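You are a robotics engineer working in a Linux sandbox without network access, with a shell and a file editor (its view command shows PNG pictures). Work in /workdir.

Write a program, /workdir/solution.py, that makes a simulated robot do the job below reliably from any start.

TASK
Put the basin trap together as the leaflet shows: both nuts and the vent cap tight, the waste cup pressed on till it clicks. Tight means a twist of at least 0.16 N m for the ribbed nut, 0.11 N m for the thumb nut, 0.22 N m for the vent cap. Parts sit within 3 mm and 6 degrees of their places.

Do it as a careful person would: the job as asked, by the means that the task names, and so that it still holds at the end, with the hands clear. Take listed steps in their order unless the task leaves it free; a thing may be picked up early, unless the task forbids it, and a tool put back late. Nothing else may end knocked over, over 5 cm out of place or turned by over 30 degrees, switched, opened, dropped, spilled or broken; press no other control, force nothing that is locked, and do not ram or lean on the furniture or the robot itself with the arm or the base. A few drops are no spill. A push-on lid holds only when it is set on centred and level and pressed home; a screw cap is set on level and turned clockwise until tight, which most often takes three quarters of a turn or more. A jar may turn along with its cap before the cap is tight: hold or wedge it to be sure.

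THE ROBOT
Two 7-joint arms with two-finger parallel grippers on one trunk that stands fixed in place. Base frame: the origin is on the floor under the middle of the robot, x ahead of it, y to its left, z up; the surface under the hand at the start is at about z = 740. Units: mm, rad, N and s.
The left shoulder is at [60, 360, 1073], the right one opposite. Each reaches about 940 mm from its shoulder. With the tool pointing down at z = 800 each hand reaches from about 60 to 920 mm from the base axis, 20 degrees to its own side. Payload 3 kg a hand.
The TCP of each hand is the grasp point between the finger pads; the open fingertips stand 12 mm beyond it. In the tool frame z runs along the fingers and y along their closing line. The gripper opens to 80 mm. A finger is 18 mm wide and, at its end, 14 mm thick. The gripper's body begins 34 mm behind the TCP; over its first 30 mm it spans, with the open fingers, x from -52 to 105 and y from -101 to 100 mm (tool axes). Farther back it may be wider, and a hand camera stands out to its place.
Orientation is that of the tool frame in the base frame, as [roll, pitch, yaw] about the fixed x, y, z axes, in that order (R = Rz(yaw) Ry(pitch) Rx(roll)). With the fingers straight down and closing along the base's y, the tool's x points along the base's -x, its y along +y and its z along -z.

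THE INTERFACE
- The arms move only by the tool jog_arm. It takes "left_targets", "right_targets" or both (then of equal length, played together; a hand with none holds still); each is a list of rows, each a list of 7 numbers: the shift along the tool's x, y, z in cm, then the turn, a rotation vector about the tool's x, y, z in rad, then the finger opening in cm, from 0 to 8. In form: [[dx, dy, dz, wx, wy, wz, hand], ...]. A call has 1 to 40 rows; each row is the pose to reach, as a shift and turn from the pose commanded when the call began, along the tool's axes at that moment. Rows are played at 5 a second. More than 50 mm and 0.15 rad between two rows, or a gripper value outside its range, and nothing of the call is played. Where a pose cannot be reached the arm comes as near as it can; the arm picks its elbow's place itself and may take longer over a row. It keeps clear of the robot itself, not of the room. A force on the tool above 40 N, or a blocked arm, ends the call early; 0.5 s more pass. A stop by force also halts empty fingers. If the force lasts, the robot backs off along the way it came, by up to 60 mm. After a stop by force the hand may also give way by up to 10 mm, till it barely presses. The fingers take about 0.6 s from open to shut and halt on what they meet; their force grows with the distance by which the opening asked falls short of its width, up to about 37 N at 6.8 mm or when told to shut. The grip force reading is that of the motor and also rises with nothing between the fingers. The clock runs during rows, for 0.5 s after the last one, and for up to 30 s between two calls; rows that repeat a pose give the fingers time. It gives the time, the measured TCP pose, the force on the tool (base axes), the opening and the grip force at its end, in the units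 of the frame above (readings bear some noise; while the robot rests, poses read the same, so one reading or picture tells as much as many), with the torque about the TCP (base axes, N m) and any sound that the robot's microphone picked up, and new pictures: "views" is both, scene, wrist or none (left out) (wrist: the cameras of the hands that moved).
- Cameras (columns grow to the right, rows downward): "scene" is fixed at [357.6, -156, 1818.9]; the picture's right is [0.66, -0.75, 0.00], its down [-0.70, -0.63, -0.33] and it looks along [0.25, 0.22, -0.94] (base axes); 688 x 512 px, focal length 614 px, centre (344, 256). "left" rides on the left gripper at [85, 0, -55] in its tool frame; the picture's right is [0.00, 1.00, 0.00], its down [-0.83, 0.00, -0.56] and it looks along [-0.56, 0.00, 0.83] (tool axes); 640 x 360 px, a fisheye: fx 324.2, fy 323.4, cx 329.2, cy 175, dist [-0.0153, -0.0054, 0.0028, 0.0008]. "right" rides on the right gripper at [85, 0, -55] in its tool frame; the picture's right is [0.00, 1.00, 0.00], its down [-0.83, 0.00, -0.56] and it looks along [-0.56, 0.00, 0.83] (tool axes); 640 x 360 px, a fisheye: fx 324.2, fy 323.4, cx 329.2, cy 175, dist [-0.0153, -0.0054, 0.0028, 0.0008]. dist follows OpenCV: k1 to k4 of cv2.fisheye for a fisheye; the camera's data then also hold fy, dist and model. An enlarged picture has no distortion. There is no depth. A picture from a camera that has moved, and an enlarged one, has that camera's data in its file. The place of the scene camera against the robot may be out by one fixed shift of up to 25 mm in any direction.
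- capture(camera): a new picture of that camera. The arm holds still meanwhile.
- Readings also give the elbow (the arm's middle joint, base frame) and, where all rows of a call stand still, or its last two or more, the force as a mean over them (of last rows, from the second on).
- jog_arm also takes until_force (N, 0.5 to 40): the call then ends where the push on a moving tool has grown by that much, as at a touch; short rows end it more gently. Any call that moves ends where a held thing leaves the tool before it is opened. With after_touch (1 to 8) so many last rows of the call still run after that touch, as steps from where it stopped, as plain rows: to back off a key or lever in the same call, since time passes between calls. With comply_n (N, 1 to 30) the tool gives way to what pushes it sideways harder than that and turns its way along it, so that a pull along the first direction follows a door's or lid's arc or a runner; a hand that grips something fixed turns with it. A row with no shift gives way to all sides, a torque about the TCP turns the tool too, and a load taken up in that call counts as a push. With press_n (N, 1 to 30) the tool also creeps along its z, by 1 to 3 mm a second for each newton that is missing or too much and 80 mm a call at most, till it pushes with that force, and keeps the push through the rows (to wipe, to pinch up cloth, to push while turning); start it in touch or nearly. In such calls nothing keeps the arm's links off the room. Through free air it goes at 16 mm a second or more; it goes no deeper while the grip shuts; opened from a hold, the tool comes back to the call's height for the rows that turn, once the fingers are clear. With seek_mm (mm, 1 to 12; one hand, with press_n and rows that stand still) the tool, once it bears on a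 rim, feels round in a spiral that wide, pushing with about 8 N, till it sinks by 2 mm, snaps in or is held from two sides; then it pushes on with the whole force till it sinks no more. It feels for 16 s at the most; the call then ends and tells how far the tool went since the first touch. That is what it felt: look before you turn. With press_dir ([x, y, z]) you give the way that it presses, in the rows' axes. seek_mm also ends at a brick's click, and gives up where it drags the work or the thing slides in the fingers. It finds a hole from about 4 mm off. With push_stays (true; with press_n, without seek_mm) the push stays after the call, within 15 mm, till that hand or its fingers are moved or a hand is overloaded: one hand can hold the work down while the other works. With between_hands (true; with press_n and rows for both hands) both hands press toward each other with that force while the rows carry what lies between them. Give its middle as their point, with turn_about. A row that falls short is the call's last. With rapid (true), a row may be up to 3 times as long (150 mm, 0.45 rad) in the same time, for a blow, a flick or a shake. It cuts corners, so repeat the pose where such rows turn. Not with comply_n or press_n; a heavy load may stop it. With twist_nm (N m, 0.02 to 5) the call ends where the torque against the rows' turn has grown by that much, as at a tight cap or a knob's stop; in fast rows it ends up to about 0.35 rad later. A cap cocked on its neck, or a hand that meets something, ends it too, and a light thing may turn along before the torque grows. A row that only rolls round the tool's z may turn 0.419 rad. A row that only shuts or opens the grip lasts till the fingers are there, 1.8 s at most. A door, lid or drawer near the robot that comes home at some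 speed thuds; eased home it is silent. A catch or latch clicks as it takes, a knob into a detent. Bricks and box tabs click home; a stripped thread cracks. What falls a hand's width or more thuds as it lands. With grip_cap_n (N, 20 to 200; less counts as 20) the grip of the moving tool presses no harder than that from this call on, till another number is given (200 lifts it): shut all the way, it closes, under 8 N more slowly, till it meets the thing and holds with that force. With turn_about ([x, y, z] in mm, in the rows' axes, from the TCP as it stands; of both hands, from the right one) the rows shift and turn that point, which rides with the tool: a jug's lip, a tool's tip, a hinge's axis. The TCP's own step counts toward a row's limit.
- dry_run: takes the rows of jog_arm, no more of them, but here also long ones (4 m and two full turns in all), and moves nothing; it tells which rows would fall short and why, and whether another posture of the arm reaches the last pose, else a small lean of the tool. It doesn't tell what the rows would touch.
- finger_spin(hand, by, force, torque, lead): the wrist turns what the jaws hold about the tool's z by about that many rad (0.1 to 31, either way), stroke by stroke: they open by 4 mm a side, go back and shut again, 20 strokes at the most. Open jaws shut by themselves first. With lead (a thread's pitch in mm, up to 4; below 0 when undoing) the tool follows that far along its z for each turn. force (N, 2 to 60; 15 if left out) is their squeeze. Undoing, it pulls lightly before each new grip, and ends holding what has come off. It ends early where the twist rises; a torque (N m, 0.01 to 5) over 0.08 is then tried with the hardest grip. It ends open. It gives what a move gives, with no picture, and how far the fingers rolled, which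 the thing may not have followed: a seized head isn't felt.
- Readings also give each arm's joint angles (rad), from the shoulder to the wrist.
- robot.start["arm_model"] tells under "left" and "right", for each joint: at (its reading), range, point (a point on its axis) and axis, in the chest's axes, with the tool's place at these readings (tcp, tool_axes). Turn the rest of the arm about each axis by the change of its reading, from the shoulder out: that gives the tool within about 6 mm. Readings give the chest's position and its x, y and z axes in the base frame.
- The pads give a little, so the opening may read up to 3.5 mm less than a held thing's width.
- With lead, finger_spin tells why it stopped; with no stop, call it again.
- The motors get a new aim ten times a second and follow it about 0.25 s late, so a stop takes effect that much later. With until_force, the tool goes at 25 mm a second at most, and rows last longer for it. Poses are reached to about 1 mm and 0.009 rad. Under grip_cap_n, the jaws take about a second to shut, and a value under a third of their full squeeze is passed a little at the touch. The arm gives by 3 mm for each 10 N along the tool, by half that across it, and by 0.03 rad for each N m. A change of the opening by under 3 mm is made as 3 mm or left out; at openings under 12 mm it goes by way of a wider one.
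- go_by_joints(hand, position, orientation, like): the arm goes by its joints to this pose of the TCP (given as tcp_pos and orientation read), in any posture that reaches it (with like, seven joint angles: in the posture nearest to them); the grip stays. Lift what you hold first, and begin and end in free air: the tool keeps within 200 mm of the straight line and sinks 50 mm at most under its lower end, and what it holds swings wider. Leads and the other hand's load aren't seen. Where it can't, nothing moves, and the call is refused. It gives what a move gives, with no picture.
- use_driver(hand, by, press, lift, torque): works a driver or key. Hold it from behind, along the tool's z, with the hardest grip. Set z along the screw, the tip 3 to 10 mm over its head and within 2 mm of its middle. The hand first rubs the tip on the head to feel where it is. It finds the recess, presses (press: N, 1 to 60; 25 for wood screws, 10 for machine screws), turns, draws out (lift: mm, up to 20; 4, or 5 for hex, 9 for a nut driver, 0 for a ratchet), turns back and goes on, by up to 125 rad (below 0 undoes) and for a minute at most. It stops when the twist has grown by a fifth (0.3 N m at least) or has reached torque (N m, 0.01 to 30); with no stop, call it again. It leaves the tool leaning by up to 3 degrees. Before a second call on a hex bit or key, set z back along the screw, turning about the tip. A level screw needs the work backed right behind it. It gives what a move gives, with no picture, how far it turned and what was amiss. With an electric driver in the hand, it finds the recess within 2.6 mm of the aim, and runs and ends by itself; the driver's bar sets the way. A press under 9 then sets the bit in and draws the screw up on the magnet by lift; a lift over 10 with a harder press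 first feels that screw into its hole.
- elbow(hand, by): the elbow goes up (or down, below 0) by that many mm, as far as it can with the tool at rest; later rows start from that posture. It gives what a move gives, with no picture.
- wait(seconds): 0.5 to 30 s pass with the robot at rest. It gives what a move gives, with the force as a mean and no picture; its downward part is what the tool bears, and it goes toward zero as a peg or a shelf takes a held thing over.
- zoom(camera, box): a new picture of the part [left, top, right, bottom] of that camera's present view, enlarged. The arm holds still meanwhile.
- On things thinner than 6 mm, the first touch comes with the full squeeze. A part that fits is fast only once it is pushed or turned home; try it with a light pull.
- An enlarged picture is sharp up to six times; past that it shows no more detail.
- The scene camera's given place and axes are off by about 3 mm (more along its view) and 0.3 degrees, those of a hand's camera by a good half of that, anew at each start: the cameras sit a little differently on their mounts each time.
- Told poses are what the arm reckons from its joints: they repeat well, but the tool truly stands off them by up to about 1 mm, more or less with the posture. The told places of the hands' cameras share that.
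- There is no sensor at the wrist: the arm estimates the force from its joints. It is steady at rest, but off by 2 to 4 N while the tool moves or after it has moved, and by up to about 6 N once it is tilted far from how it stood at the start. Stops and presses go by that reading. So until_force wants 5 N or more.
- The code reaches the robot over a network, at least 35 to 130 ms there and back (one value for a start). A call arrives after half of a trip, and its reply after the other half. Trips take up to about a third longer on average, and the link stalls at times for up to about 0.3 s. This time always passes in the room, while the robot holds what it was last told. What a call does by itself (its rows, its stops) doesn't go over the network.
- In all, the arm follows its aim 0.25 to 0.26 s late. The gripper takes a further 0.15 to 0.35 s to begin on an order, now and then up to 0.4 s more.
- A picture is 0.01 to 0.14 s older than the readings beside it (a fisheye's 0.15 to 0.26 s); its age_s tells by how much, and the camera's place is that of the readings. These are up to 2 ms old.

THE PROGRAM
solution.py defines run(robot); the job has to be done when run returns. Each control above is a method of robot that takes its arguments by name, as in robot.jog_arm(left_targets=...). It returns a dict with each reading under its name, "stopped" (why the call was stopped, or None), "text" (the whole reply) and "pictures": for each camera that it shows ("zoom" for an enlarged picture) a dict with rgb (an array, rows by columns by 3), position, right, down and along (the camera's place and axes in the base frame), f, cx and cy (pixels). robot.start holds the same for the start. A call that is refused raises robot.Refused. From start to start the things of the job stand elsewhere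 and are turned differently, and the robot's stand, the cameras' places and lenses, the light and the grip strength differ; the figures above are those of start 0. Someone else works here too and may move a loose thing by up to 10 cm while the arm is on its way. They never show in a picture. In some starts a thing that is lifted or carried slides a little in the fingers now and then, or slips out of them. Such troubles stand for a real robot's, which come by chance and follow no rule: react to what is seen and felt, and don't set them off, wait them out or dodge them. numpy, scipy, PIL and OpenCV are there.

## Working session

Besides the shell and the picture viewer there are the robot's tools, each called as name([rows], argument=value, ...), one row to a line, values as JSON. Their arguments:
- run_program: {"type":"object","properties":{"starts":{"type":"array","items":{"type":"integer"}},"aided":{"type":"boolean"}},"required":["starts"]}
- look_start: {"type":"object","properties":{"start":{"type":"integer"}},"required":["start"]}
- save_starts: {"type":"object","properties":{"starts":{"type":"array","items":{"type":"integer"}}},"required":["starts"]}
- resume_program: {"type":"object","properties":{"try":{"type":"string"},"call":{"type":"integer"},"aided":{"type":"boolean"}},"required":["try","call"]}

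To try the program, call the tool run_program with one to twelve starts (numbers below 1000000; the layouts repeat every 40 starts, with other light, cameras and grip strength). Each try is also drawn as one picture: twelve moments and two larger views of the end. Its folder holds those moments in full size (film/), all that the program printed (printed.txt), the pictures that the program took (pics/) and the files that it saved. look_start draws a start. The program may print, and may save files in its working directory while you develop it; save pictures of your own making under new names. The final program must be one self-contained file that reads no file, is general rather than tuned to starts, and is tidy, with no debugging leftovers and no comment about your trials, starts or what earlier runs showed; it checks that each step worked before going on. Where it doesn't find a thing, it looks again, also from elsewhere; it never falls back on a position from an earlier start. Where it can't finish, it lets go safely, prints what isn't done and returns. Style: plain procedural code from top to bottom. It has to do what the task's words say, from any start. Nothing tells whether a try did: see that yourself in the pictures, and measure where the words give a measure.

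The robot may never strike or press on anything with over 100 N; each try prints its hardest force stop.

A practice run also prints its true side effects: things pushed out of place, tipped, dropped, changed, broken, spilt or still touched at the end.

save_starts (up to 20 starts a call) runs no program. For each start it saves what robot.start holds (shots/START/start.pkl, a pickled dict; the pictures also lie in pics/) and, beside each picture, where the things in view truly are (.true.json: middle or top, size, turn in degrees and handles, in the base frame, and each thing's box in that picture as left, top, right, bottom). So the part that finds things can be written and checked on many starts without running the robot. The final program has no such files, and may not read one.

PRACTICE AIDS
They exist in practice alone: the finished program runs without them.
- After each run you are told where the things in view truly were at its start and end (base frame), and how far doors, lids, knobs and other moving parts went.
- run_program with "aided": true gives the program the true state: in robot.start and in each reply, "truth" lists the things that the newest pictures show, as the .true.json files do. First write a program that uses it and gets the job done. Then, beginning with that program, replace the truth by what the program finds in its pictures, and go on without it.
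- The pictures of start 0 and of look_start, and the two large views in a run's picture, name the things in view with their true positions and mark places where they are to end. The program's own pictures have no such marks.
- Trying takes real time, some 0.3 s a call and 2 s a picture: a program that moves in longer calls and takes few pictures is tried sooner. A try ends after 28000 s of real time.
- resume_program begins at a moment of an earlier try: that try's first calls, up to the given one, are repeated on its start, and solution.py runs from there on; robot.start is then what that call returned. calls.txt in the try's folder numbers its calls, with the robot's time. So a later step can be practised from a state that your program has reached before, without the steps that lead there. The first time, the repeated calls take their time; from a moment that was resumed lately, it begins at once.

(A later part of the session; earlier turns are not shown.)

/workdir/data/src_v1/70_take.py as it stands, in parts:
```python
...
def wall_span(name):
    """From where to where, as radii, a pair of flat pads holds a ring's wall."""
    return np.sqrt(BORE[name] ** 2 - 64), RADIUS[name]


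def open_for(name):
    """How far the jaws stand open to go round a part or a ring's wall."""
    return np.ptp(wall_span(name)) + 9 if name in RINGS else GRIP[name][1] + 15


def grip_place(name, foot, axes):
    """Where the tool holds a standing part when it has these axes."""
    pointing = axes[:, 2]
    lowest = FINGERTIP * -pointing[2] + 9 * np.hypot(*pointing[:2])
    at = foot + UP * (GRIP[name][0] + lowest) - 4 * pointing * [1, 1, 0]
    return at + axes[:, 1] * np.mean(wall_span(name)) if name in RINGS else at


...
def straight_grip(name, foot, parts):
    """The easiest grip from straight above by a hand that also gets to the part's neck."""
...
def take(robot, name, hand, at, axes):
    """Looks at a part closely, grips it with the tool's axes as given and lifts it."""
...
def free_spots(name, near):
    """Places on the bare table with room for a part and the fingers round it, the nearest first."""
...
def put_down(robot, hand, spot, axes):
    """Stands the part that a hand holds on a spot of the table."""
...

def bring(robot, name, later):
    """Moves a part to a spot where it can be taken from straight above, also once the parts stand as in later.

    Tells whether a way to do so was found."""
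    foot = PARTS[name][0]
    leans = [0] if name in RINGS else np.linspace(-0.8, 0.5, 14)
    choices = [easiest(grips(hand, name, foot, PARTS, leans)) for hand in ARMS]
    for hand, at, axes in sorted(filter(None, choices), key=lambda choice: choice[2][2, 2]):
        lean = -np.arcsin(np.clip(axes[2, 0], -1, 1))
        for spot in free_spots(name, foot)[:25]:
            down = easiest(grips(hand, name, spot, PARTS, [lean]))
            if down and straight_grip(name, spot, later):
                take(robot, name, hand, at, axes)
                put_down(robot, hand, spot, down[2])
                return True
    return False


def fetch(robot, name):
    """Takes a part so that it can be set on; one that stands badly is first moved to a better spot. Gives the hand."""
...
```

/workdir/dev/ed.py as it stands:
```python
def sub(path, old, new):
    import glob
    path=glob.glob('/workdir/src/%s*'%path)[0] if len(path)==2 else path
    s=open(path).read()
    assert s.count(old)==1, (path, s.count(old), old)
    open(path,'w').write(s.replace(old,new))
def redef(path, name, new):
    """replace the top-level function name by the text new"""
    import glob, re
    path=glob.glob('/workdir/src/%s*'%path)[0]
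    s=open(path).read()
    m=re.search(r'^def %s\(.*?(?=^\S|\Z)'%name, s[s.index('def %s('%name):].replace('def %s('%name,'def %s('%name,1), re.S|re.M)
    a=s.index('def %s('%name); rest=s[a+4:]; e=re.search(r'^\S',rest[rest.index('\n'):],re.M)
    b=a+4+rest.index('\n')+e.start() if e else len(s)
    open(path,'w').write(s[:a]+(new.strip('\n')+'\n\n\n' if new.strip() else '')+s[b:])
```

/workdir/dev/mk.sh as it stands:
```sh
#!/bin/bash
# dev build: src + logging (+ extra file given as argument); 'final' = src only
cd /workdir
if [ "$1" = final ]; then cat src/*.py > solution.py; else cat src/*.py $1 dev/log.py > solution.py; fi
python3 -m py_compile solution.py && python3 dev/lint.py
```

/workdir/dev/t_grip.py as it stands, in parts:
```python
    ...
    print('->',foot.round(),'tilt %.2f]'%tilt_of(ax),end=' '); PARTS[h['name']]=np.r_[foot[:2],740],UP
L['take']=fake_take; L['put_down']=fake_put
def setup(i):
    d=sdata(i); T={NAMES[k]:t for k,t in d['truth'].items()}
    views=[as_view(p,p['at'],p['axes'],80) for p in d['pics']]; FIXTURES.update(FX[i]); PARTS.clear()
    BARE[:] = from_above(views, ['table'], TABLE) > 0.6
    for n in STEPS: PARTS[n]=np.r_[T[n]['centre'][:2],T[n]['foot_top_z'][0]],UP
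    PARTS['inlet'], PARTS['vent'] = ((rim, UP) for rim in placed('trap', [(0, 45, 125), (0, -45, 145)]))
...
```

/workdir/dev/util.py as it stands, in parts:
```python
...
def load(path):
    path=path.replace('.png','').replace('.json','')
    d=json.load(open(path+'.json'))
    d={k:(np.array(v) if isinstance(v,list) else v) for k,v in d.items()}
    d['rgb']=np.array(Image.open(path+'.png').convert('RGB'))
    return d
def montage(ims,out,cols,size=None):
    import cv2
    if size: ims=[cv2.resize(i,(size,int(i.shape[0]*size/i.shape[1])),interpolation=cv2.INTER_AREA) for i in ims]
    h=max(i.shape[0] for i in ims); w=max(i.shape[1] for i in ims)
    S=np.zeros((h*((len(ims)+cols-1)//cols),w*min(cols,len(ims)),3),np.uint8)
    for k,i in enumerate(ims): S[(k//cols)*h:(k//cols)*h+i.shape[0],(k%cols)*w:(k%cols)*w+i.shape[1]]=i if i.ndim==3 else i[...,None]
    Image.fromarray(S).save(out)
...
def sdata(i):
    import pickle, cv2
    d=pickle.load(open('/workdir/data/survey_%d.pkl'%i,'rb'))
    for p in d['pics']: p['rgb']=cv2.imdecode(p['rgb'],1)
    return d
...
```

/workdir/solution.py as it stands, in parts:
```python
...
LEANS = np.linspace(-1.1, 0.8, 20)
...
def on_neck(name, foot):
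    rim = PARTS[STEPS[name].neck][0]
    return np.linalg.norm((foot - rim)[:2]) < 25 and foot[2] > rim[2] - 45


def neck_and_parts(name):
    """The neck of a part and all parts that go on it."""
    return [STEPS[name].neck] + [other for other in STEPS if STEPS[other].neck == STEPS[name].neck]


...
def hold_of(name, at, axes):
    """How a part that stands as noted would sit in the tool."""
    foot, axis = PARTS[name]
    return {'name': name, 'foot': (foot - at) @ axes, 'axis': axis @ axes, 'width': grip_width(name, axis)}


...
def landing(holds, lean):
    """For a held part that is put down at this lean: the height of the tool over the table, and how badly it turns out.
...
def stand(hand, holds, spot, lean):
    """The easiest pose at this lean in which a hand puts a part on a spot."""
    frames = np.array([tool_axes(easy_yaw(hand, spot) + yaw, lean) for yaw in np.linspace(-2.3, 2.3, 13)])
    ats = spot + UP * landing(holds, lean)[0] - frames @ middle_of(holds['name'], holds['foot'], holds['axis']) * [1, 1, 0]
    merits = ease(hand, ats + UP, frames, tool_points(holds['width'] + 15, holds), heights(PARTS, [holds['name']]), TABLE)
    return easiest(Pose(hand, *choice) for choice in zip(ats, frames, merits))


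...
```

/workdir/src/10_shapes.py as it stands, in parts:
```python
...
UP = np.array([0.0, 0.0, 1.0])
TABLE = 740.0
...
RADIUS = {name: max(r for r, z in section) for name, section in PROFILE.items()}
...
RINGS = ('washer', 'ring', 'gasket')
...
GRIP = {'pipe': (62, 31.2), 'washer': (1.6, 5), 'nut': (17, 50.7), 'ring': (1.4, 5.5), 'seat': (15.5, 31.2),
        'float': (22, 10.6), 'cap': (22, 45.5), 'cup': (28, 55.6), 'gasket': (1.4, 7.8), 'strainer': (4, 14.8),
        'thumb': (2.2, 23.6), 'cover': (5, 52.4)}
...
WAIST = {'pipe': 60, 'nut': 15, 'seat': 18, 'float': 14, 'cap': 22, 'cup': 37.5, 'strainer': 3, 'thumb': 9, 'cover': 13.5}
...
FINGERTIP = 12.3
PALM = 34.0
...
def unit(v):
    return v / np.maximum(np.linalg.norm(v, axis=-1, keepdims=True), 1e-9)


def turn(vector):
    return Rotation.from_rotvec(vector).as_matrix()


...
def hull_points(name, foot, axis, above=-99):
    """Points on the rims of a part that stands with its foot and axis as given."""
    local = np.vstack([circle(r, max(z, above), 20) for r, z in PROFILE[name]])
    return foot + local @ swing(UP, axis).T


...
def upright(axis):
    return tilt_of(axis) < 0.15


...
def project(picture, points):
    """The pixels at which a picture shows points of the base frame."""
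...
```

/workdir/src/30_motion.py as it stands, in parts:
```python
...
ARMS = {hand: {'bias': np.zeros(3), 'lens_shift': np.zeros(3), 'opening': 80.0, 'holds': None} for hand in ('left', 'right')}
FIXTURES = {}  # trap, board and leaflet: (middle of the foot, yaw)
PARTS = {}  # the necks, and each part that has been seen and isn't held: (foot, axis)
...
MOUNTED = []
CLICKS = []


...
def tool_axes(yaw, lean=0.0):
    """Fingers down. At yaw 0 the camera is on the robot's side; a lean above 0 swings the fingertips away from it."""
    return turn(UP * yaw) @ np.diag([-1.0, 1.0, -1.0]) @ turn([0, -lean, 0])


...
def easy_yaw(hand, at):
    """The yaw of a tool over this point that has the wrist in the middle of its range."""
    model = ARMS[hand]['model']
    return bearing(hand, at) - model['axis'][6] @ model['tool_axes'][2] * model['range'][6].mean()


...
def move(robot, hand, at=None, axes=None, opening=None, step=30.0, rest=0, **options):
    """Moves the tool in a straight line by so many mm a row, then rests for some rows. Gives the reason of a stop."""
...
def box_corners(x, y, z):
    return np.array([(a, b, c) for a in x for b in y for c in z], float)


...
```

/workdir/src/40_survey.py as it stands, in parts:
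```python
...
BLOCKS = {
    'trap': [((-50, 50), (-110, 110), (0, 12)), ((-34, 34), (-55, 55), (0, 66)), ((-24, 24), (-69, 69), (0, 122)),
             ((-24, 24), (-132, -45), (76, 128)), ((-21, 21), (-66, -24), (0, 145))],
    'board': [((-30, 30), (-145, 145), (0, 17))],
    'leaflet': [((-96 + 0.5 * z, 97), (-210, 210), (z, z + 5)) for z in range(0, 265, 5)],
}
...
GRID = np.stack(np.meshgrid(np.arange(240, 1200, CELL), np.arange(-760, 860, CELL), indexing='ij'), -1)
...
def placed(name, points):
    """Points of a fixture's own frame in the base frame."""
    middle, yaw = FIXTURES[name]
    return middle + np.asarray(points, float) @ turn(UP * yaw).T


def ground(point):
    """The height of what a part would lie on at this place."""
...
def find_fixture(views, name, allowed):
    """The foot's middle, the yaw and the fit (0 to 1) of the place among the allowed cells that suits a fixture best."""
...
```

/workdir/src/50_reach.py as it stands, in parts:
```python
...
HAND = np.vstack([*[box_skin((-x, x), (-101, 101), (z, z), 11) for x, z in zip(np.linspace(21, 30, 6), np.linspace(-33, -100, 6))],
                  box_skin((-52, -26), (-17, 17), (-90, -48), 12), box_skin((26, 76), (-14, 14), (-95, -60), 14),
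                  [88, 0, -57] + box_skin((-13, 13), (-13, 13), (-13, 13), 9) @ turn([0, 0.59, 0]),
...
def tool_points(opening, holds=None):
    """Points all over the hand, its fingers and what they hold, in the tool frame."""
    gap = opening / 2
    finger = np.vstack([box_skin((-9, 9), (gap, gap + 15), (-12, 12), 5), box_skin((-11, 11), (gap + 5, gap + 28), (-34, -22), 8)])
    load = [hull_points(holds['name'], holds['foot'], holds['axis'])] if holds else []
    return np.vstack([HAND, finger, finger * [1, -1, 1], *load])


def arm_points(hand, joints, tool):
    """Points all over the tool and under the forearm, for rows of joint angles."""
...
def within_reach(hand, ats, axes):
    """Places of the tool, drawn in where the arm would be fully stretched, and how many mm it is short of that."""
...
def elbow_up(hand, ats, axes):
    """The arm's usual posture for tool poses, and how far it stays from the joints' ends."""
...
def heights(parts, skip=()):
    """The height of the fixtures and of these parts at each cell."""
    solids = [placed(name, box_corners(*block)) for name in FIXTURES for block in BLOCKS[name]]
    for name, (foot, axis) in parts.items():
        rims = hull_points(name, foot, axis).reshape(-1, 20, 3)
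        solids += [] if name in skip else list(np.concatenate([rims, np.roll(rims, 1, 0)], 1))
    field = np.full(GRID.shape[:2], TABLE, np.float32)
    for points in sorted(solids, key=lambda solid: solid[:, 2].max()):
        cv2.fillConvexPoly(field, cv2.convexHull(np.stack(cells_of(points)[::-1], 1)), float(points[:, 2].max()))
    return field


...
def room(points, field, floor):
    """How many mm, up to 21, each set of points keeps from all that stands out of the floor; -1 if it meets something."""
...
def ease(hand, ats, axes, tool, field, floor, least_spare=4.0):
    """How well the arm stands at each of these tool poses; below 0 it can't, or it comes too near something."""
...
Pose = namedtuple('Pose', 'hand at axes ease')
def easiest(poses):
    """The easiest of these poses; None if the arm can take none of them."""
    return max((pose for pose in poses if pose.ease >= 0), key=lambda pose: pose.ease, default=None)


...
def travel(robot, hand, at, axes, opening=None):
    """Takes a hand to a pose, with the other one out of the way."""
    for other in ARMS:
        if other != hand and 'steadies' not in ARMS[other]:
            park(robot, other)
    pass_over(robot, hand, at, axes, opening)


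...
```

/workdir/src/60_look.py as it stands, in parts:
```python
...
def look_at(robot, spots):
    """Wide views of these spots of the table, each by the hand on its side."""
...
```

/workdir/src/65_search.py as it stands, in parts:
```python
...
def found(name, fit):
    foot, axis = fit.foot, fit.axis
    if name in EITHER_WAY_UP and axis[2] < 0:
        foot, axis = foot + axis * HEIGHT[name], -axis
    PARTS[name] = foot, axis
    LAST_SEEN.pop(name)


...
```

```bash
cd /workdir; python3 - <<'E'
import json
from PIL import Image
for i in (0,3):
    d=json.load(open(f'shots/{i}/pics/000_scene.true.json'))
    L=d if isinstance(d,list) else d.get('things',d)
    for t in L:
        if 'leaf' in t['name'] or 'trap' in t['name'] or 'thumb' in t['name']: print(i,t)
ims=[Image.open(f'shots/{i}/pics/000_scene.png').convert('RGB') for i in (0,3)]
S=Image.new('RGB',(1376,512)); S.paste(ims[0],(0,0)); S.paste(ims[1],(688,0)); S.save('/tmp/a.png')
E
```

```text
0 {'name': 'thumb nut', 'centre': [780.0, 20.0, 746.0], 'size': [25.0, 25.0, 12.0], 'yaw': 127.0, 'tilt': 0, 'foot_top_z': [740.0, 752.0], 'box': [425, 216, 440, 231]}
3 {'name': 'thumb nut', 'centre': [662.0, -104.0, 746.0], 'size': [25.0, 25.0, 12.0], 'yaw': 111.0, 'tilt': 0, 'foot_top_z': [740.0, 752.0]}
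```

View /tmp/a.png

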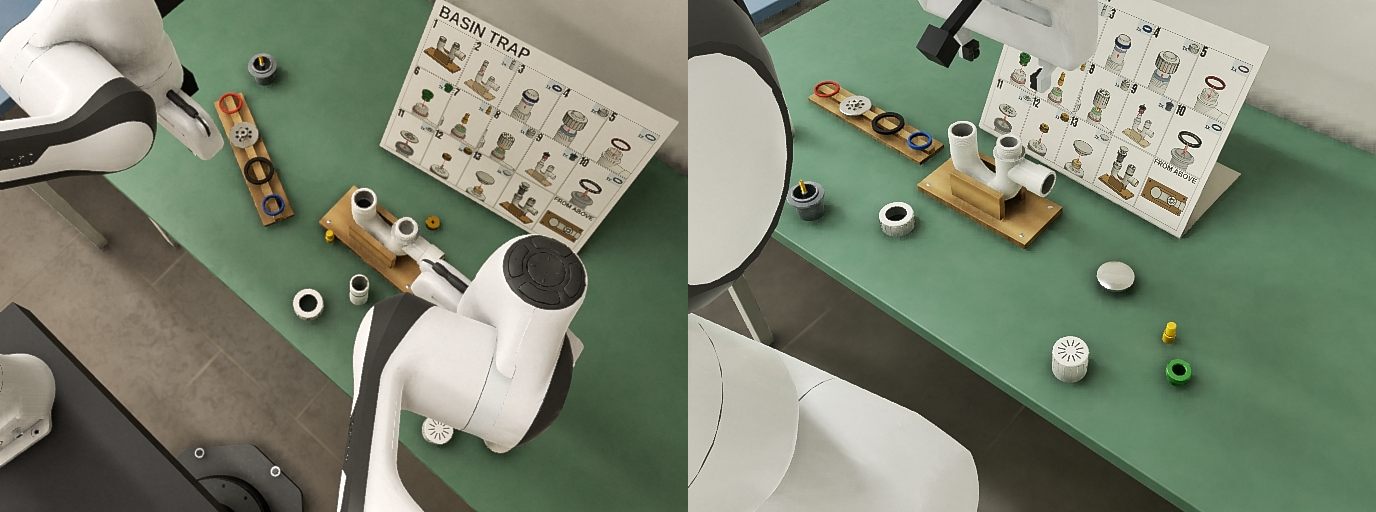

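```bash
cd /workdir; cat > /tmp/ov.py <<'E'
import sys; sys.path.insert(0,'dev')
from t_grip import *
import glob
ims=[]
for i in (3,0):
    d=sdata(i); setup(i)
    print(i,FIXTURES, [k for k in d['truth']])
    tr=FIXTURES['trap'][0]
    ps=sorted(d['pics'],key=lambda p:np.linalg.norm(p['position'][:2]-tr[:2]))
    for p in (ps[0],ps[1],ps[3]):
        S=5; c=project(p,tr+UP*60); x0,y0=int(c[0]-64),int(c[1]-56)
        im=cv2.resize(cv2.getRectSubPix(p['rgb'],(128,112),(x0+63.5,y0+55.5)),None,fx=S,fy=S,interpolation=cv2.INTER_CUBIC)
        for blk in BLOCKS['trap'][1:2]:
            P=(project(p,placed('trap',box_corners(*blk)))-[x0,y0]+0.5)*S
            for a in range(8):
                for b in range(a):
                    if bin(a^b).count('1')==1: cv2.line(im,tuple(P[a].astype(int)),tuple(P[b].astype(int)),(255,0,255),1)
        ims.append(im)
montage(ims,'/tmp/a.png',3)
E
python3 /tmp/ov.py
```

```text
3 {'trap': (array([591., -79., 740.]), np.float64(0.0)), 'board': (array([624., 209., 740.]), np.float64(-0.03490658503988659)), 'leaflet': (array([ 807., -169.,  740.]), np.float64(-0.06981317007977318))} ['inlet pipe', 'blue washer', 'red ring', 'valve seat', 'valve float', 'black gasket', 'strainer', 'drain cover', 'ribbed nut', 'vent cap', 'waste cup', 'thumb nut', 'ribbed board', 'leaflet']
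0 {'trap': (array([690.,  71., 740.]), np.float64(0.0)), 'board': (array([654., 368., 740.]), np.float64(-0.4537856055185257)), 'leaflet': (array([966.,   5., 740.]), np.float64(0.13962634015954636))} ['inlet pipe', 'blue washer', 'red ring', 'valve seat', 'valve float', 'black gasket', 'strainer', 'drain cover', 'ribbed nut', 'vent cap', 'waste cup', 'thumb nut', 'ribbed board', 'leaflet']
```

View /tmp/a.png

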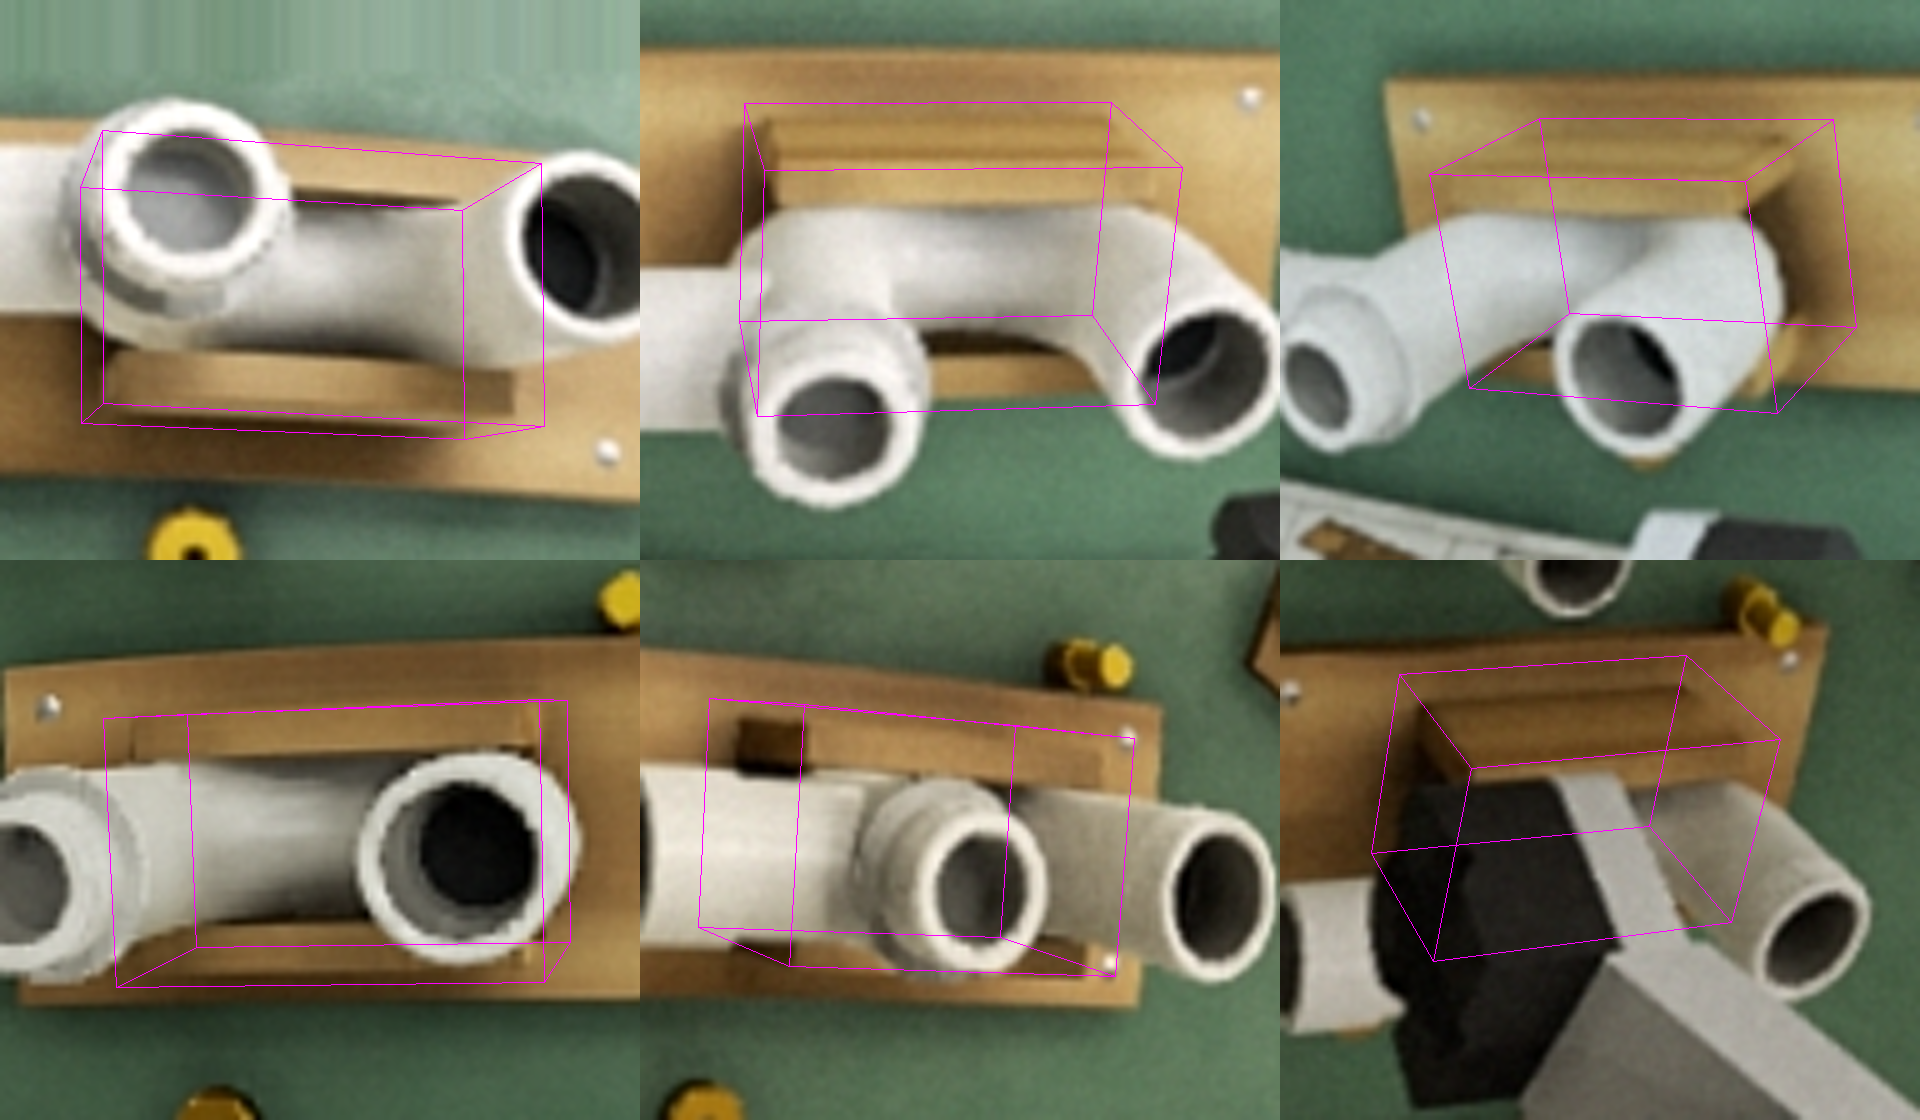

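```bash
cd /workdir; cat > /tmp/ov2.py <<'E'
import sys; sys.path.insert(0,'dev')
from t_grip import *
obs=[]
# (layout, k, px, py, sx, sy, top?)
pts=[(3,1,138,168,-1,-1,1),(3,1,518,168,-1,1,1),(3,1,128,118,-1,-1,0),(3,1,470,115,-1,1,0),(3,0,115,391,1,-1,1),(3,0,514,414,1,1,1),
     (0,1,165,164,-1,-1,1),(0,1,460,192,-1,1,1),(0,1,98,157,-1,-1,0),(0,0,133,160,-1,-1,1),(0,0,527,143,-1,1,1),(0,0,133,423,1,-1,1),(0,0,528,413,1,1,1),
     (0,2,193,207,-1,-1,1),(0,2,470,183,-1,1,1),(0,2,135,143,-1,-1,0),(0,2,405,124,-1,1,0)]
P={}
for i in (3,0):
    d=sdata(i); setup(i); tr=FIXTURES['trap'][0]
    ps=sorted(d['pics'],key=lambda p:np.linalg.norm(p['position'][:2]-tr[:2]))
    for k,p in enumerate((ps[0],ps[1],ps[3])):
        c=project(p,tr+UP*60); P[i,k]=p,np.array([int(c[0]-64),int(c[1]-56)]),tr
keys=sorted({(a[0],a[1]) for a in pts})
def res(x):
    r=[]
    for i,k,u,v,sx,sy,top in pts:
        p,o,tr=P[i,k]; off=x[3+2*keys.index((i,k)):][:2]
        r+=list(project(p,tr+[sx*x[0]+off[0],sy*x[1]+off[1],x[2] if top else 12])-(np.array([u,v])/5-0.5+o))
    return np.r_[r,x[3:]*0.2]
s=least_squares(res,np.r_[33,50,60,np.zeros(2*len(keys))]); print(s.x,np.abs(s.fun).max())
E
python3 /tmp/ov2.py
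```

```text
[33.18 50.48 58.55  0.07 -0.33  4.03 -0.94  3.48 -1.58 -2.64 -1.07  0.61  0.32] 1.651496802000878
```

```bash
cd /workdir; python3 - <<'E'
import sys; sys.path.insert(0,'dev')
from ed import *
sub('40',"""((-34, 34), (-55, 55), (0, 66)), ((-24, 24), (-69, 69), (0, 122)),
             ((-24, 24), (-132, -45), (76, 128)), ((-21, 21), (-66, -24), (0, 145))],""",
"""((-33, 33), (-51, 51), (0, 59)), ((-20, 20), (25, 66), (0, 122)),
             ((-22, 22), (-132, -45), (76, 128)), ((-20, 20), (-66, -25), (0, 145))],""")
sub('50',"(-17, 17), (-90, -48), 12)","(-17, 17), (-90, -49), 12)")
E
cat > /tmp/al.py <<'E'
import sys; sys.path.insert(0,'dev')
from t_grip import *
def scan(name,tag):
    foot=PARTS[name][0]; field=heights(PARTS,[name]); out=[]
    for hand in ARMS:
        for sh,lift in ((0,0),(0,4),(-4,4),(4,4)):
            ways=[(y,l) for l in np.arange(-0.6,0.61,0.1) for y in np.radians(np.arange(0,360,10))]
            fr=np.array([tool_axes(y,l) for y,l in ways]); ats=np.array([grip_place(name,foot,UP,a)+UP*lift+sh*unit(a[:,0]*[1,1,0]) for a in fr])
            tool=tool_points(open_for(name)+4)
            kt=room(ats[:,None]+tool@fr.transpose(0,2,1),field,740); k=np.flatnonzero(kt>=0)
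            if not len(k): continue
            j,lee=elbow_up(hand,ats[k],fr[k]); sp=within_reach(hand,ats[k],fr[k])[1]
            ka=room(arm_points(hand,j,tool),field,740)
            out+=[(int(a),int(s),hand[0],sh,lift,round(np.degrees(ways[q][0])),round(float(ways[q][1]),1)) for q,a,s,l in zip(k,ka,sp,lee) if a>=0 and s>0 and l>0]
    print(tag,sorted(out,key=lambda o:-min(o[0],o[1]/2))[:6],flush=True)
setup(0); scan('thumb','L0')
for push,piv in ((0,405),(50,405),(75,405),(75,290),(90,290)):
    setup(3); m,yaw=FIXTURES['leaflet']; p=placed('leaflet',[-0,195-piv,0]); a=-push/piv
    FIXTURES['leaflet']=p+turn(UP*a)@(m-p),yaw+a
    scan('thumb','L3 push %d piv %d centre moves %.0f'%(push,piv,np.linalg.norm(FIXTURES['leaflet'][0]-m)))
E
python3 /tmp/al.py
```

```text
L0 [(3, 21, 'l', 0, 4, 170, -0.1), (3, 20, 'l', 0, 4, 180, -0.1), (6, 6, 'l', -4, 4, 170, -0.0), (6, 6, 'l', -4, 4, 180, -0.0), (6, 6, 'l', -4, 4, 190, -0.0), (3, 17, 'l', 4, 4, 170, -0.1)]
L3 push 0 piv 405 centre moves 0 [(0, 110, 'r', -4, 4, 340, -0.2)]
L3 push 50 piv 405 centre moves 26 [(3, 22, 'l', 4, 4, 190, 0.1), (3, 120, 'r', 4, 4, 190, 0.1), (0, 24, 'l', 0, 0, 190, 0.1), (0, 25, 'l', 0, 4, 190, 0.1), (0, 13, 'l', 4, 4, 200, 0.2), (0, 123, 'r', 0, 0, 190, 0.1)]
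L3 push 75 piv 405 centre moves 39 [(3, 17, 'l', 4, 4, 170, 0.1), (3, 19, 'l', 4, 4, 180, 0.1), (3, 22, 'l', 4, 4, 190, 0.1), (3, 7, 'l', 4, 4, 190, 0.2), (3, 105, 'r', 0, 0, 180, 0.2), (3, 105, 'r', 0, 4, 180, 0.2)]
L3 push 75 piv 290 centre moves 25 [(3, 19, 'l', 4, 4, 180, 0.1), (3, 22, 'l', 4, 4, 190, 0.1), (3, 121, 'r', 4, 4, 180, 0.1), (3, 120, 'r', 4, 4, 190, 0.1), (0, 24, 'l', 0, 0, 190, 0.1), (0, 10, 'l', 0, 0, 190, 0.2)]
L3 push 90 piv 290 centre moves 29 [(3, 17, 'l', 4, 4, 170, 0.1), (3, 19, 'l', 4, 4, 180, 0.1), (3, 22, 'l', 4, 4, 190, 0.1), (3, 7, 'l', 4, 4, 190, 0.2), (3, 123, 'r', 4, 4, 170, 0.1), (3, 121, 'r', 4, 4, 180, 0.1)]
```

```bash
cd /workdir; python3 - <<'E'
import sys; sys.path.insert(0,'dev')
from ed import *
redef('70','grip_place','''
def grip_place(name, foot, axis, axes, aside=0.0, lift=0.0):
    """Where the tool holds a part when it has these axes. A tilted ring is taken at its high side."""
    pointing, closing = axes[:, 2], axes[:, 1]
    lowest = FINGERTIP * -pointing[2] + 9 * np.hypot(*pointing[:2])
    if name in RINGS:
        side = closing if upright(axis) or closing @ axis < 0 else -closing
        return foot + unit(side - axis * (side @ axis)) * np.mean(wall_span(name)) + UP * (GRIP[name][0] + lowest)
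    if upright(axis):
        return foot + axis * GRIP[name][0] + UP * (lowest + lift) + (aside * axes[:, 0] - 4 * pointing) * [1, 1, 0]
    at, z = foot + axis * WAIST[name] - 3 * pointing, hull_points(name, foot, axis)[:, 2]
    return np.r_[at[:2], max(at[2], z.min() + 1.5 + lift + lowest, z.max() - 30)]
''')
redef('70','grips','''
def grips(hand, name, foot, axis, parts, leans, shift=(0, 0)):
    """The choices of gripping a part that lies among these other parts, so many mm aside and higher than is best."""
    yaws = easy_yaw(hand, foot) + np.linspace(-2.5, 2.5, 51 if len(leans) == 1 else 31)
    if np.hypot(*axis[:2]) > 0.15:
        yaws = np.arctan2(axis[1], axis[0]) + np.array([0, np.pi]) + np.pi / 2 * (name in RINGS)
    frames = np.array([tool_axes(yaw, lean) for lean in leans for yaw in yaws])
    ats = np.array([grip_place(name, foot, axis, axes, *shift) for axes in frames])
    field, floor = heights(parts, [name]), min(ground(foot), hull_points(name, foot, axis)[:, 2].min() + 3)
    if on_neck(name, foot):
        field, floor = heights(parts, neck_and_parts(name)), ats[:, 2].min() - FINGERTIP - 0.2
    merits = ease(hand, ats, frames, tool_points(open_for(name, axis) + 4), field, floor)
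    behind = ((hull_points(name, foot, axis) - ats[:, None]) @ frames)[..., 2].min(1) < 2.5 - PALM
    return [Pose(hand, at, axes, merit - 4 * abs(axes[2, 0]) - min(np.abs(shift).sum() / 2, 3))
            for at, axes, merit in zip(ats[~behind], frames[~behind], merits[~behind])]


def any_grips(name):
    """All grips that the hands can get on a part where it lies, also leaning and off its middle; the easiest come last."""
    foot, axis = PARTS[name]
    if name in RINGS or on_neck(name, foot):
        ways = [([0], (0, 0))]
    elif upright(axis):
        ways = [(LEANS, (0, 0)), *[(LEANS[6:17], (aside, 4)) for aside in (-4, 0, 4)]]
    else:
        ways = [(LEANS, (0, 0)), *[([0], (0, 12))] * (RADIUS[name] > 15)]
    choices = [grip for hand in ARMS for way in ways for grip in grips(hand, name, foot, axis, PARTS, *way)]
    return sorted((grip for grip in choices if grip.ease >= 0), key=lambda grip: grip.ease)
''')
redef('70','bring','''
def bring(robot, name, later):
    """Puts a part more upright if it has fallen, and on a spot where it can be taken from straight above,
    also once the parts stand as in later. Tells whether a way to do so was found."""
    foot, axis = PARTS[name]
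    choices = any_grips(name) or push_leaflet(robot, foot) and any_grips(name) or []
    best = {(grip.hand, *np.round(axis @ grip.axes, 2)): (grip, hold_of(name, grip.at, grip.axes)) for grip in choices}
    ways = [(landing(holds, lean)[1] - grip.ease / 2, grip, holds, lean) for grip, holds in best.values() for lean in LEANS]
    ways = sorted((way for way in ways if way[0] < np.inf), key=lambda way: way[0])
    handy = (spot for spot in free_spots(name, foot)[:60] if straight_grip(name, spot, UP, later))
    spots = [spot for _, spot in zip(range(8), handy)] if ways else []
    for cost, grip, holds, lean in ways[:40]:
        for spot in spots:
            if stand(grip.hand, holds, spot, lean):
                take(robot, name, grip)
                put_down(robot, stand(grip.hand, ARMS[grip.hand]['holds'], spot, lean) or stand(grip.hand, holds, spot, lean))
                return True
    return False
''')
sub('70','''def bring(robot''','''def push_leaflet(robot, place):
    """Makes room at a place just before the leaflet: slides the nearer end of it back a little, but only once."""
    middle, yaw = FIXTURES['leaflet']
    x, y, _ = (place - middle) @ turn(UP * yaw)
    if 'leaflet' in PUSHED or x < -230 or abs(y) > 280:
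        return False
    ways = [(placed('leaflet', [-118, np.copysign(end, y), 40]), tool_axes(yaw + skew, lean))
            for end in (190, 165, 140) for skew in (-0.5, 0, 0.5) for lean in (0.2, 0.35, 0.5)]
    (ats, frames), push, poses = (np.array(column) for column in zip(*ways)), turn(UP * yaw) @ [86, 0, 0], []
    for hand in ARMS:
        before = ease(hand, ats, frames, tool_points(0), heights(PARTS), TABLE)
        after = ease(hand, ats + push, frames, tool_points(0), heights(PARTS, ['leaflet']), TABLE)
        poses += [Pose(hand, *choice) for choice in zip(ats, frames, np.minimum(before, after))]
    pose = easiest(poses)
    if not pose:
        return False
    travel(robot, pose.hand, pose.at, pose.axes, 0)
    PUSHED.append('leaflet')
    move(robot, pose.hand, pose.at + push, pose.axes, step=4, until_force=12)
    move(robot, pose.hand, pose.at, pose.axes, step=10)
    views = look_at(robot, placed('leaflet', [(-96, -170, 0), (-96, 170, 0)])[:, :2].tolist())
    FIXTURES['leaflet'] = find_fixture(views, 'leaflet', np.linalg.norm(GRID - middle[:2], axis=-1) < 60)[:2]
    return True


def bring(robot''')
sub('50',"for name in FIXTURES for block in BLOCKS[name]]","for name in FIXTURES if name not in skip for block in BLOCKS[name]]")
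sub('30',"CLICKS = []\n","PUSHED = []\nCLICKS = []\n")
s=open('dev/t_grip.py').read()
s=s.replace("L['take']=fake_take;","""def fake_push(robot,place):
    if PUSHED: return False
    PUSHED.append('leaflet'); m,yaw=FIXTURES['leaflet']; sg=np.sign(((place-m)@turn(UP*yaw))[1]); p=placed('leaflet',[0,sg*-120,0]); a=-sg*60/300
    FIXTURES['leaflet']=p+turn(UP*a)@(m-p),yaw+a; print('[push]',end=' '); return True
L['push_leaflet']=fake_push; L['take']=fake_take;""").replace("PARTS.clear()","PARTS.clear(); PUSHED.clear()")
open('dev/t_grip.py','w').write(s)
E
dev/mk.sh; (python3 dev/t_grip.py 0 1 2 > /tmp/g1.txt &  python3 dev/t_grip.py 3 5 7 >/tmp/g2.txt; wait); cat /tmp/g1.txt /tmp/g2.txt
```

```text
unused: []
longest line 138
0 [690.  71.]: [bring float left lean 0.60 -> [510. -10. 740.] tilt 0.00] [bring thumb left lean -0.10 -> [570. 140. 740.] tilt 0.00] pipe:l wash:l nut:l ring:l seat:r floa:l cap:l cup:l gask:l stra:l thum:l (holder left 6 ways, dir [-0.21 -0.98 -0.07]) cove:r 16s
1 [591. -79.]: [bring seat right lean -0.10 -> [ 420. -130.  740.] tilt 0.00] pipe:l wash:l nut:l ring:l seat:l floa:r cap:l cup:l gask:l stra:l thum:r (holder left 6 ways, dir [-0.1  -0.99 -0.07]) cove:r 11s
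2 [537. -28.]: [bring seat left lean -0.20 -> [ 390. -100.  740.] tilt 0.00] [bring float right lean 0.60 -> [ 420. -190.  740.] tilt 0.00] pipe:l wash:r nut:l ring:l seat:l floa:l cap:r cup:l gask:l stra:l thum:r (holder left 6 ways, dir [-0.41 -0.91 -0.07]) cove:r 14s
3 [591. -79.]: [push] [bring thumb right lean 0.10 -> [ 450. -100.  740.] tilt 0.00] pipe:l wash:l nut:l ring:l seat:r floa:r cap:r cup:l gask:l stra:l thum:r (holder left 6 ways, dir [-0.1  -0.99 -0.07]) cove:r 13s
5 [591. 119.]: pipe:l wash:l nut:l ring:l seat:r floa:l(room 3 spare 107) cap:l cup:l gask:l stra:l thum:r (holder left 6 ways, dir [ 0.1  -0.99 -0.07]) cove:l 7s
7 [ 537. -229.]: [bring seat right lean 0.60 -> [ 420. -280.  740.] tilt 0.00] pipe:l wash:l nut:l ring:r seat:r floa:r cap:r cup:l gask:l stra:l thum:l (holder left 6 ways, dir [-0.41 -0.91 -0.07]) cove:r 11s
```

run_program(starts=[43], aided=true)

```text
start 43: the program ran to its end; ended at 1013 s after 336 calls; force stops 0; side effects: none; picture: runs/029_start43/film.png
truly, at the start (base frame, mm): inlet pipe middle [505.0, 311.0, 782.0], turned -123.0 degrees; blue washer middle [618.0, 93.0, 761.0], turned -92.0 degrees; red ring middle [626.0, 333.0, 759.0], turned -92.0 degrees; valve seat middle [478.0, -485.0, 752.0], turned 76.0 degrees; valve float middle [526.0, -445.0, 756.0], turned -44.0 degrees; black gasket middle [620.0, 171.0, 760.0], turned -92.0 degrees; strainer middle [623.0, 256.0, 762.0], turned -92.0 degrees; drain cover middle [568.0, -333.0, 751.0], turned 180.0 degrees; ribbed nut middle [464.0, 1.0, 753.0], turned -99.0 degrees; vent cap middle [408.0, -363.0, 761.0], turned -9.0 degrees; waste cup middle [402.0, 131.0, 774.0], turned 109.0 degrees; thumb nut middle [662.0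, -104.0, 746.0], turned 111.0 degrees; ribbed board middle [622.0, 211.0, 748.0], turned -92.0 degrees
truly, at the end (base frame, mm): inlet pipe middle [590.0, -35.0, 877.0], turned 173.0 degrees; blue washer middle [590.0, -35.0, 869.0], turned -118.0 degrees; red ring middle [591.0, -125.0, 870.0], turned -133.0 degrees; valve seat middle [590.0, -126.0, 883.0], turned 117.0 degrees; valve float middle [590.0, -126.0, 891.0], turned -10.0 degrees; black gasket middle [591.0, -34.0, 943.0], turned -111.0 degrees; strainer middle [590.0, -35.0, 951.0], turned -119.0 degrees; drain cover middle [590.0, -35.0, 969.0], turned -153.0 degrees; ribbed nut middle [590.0, -35.0, 864.0], turned -107.0 degrees; vent cap middle [590.0, -125.0, 893.0], turned -29.0 degrees; waste cup middle [590.0, -35.0, 934.0], turned 107.0 degrees; thumb nut middle [590.0, -35.0, 963.0], turned 12.0 degrees
The trap is put together.
```

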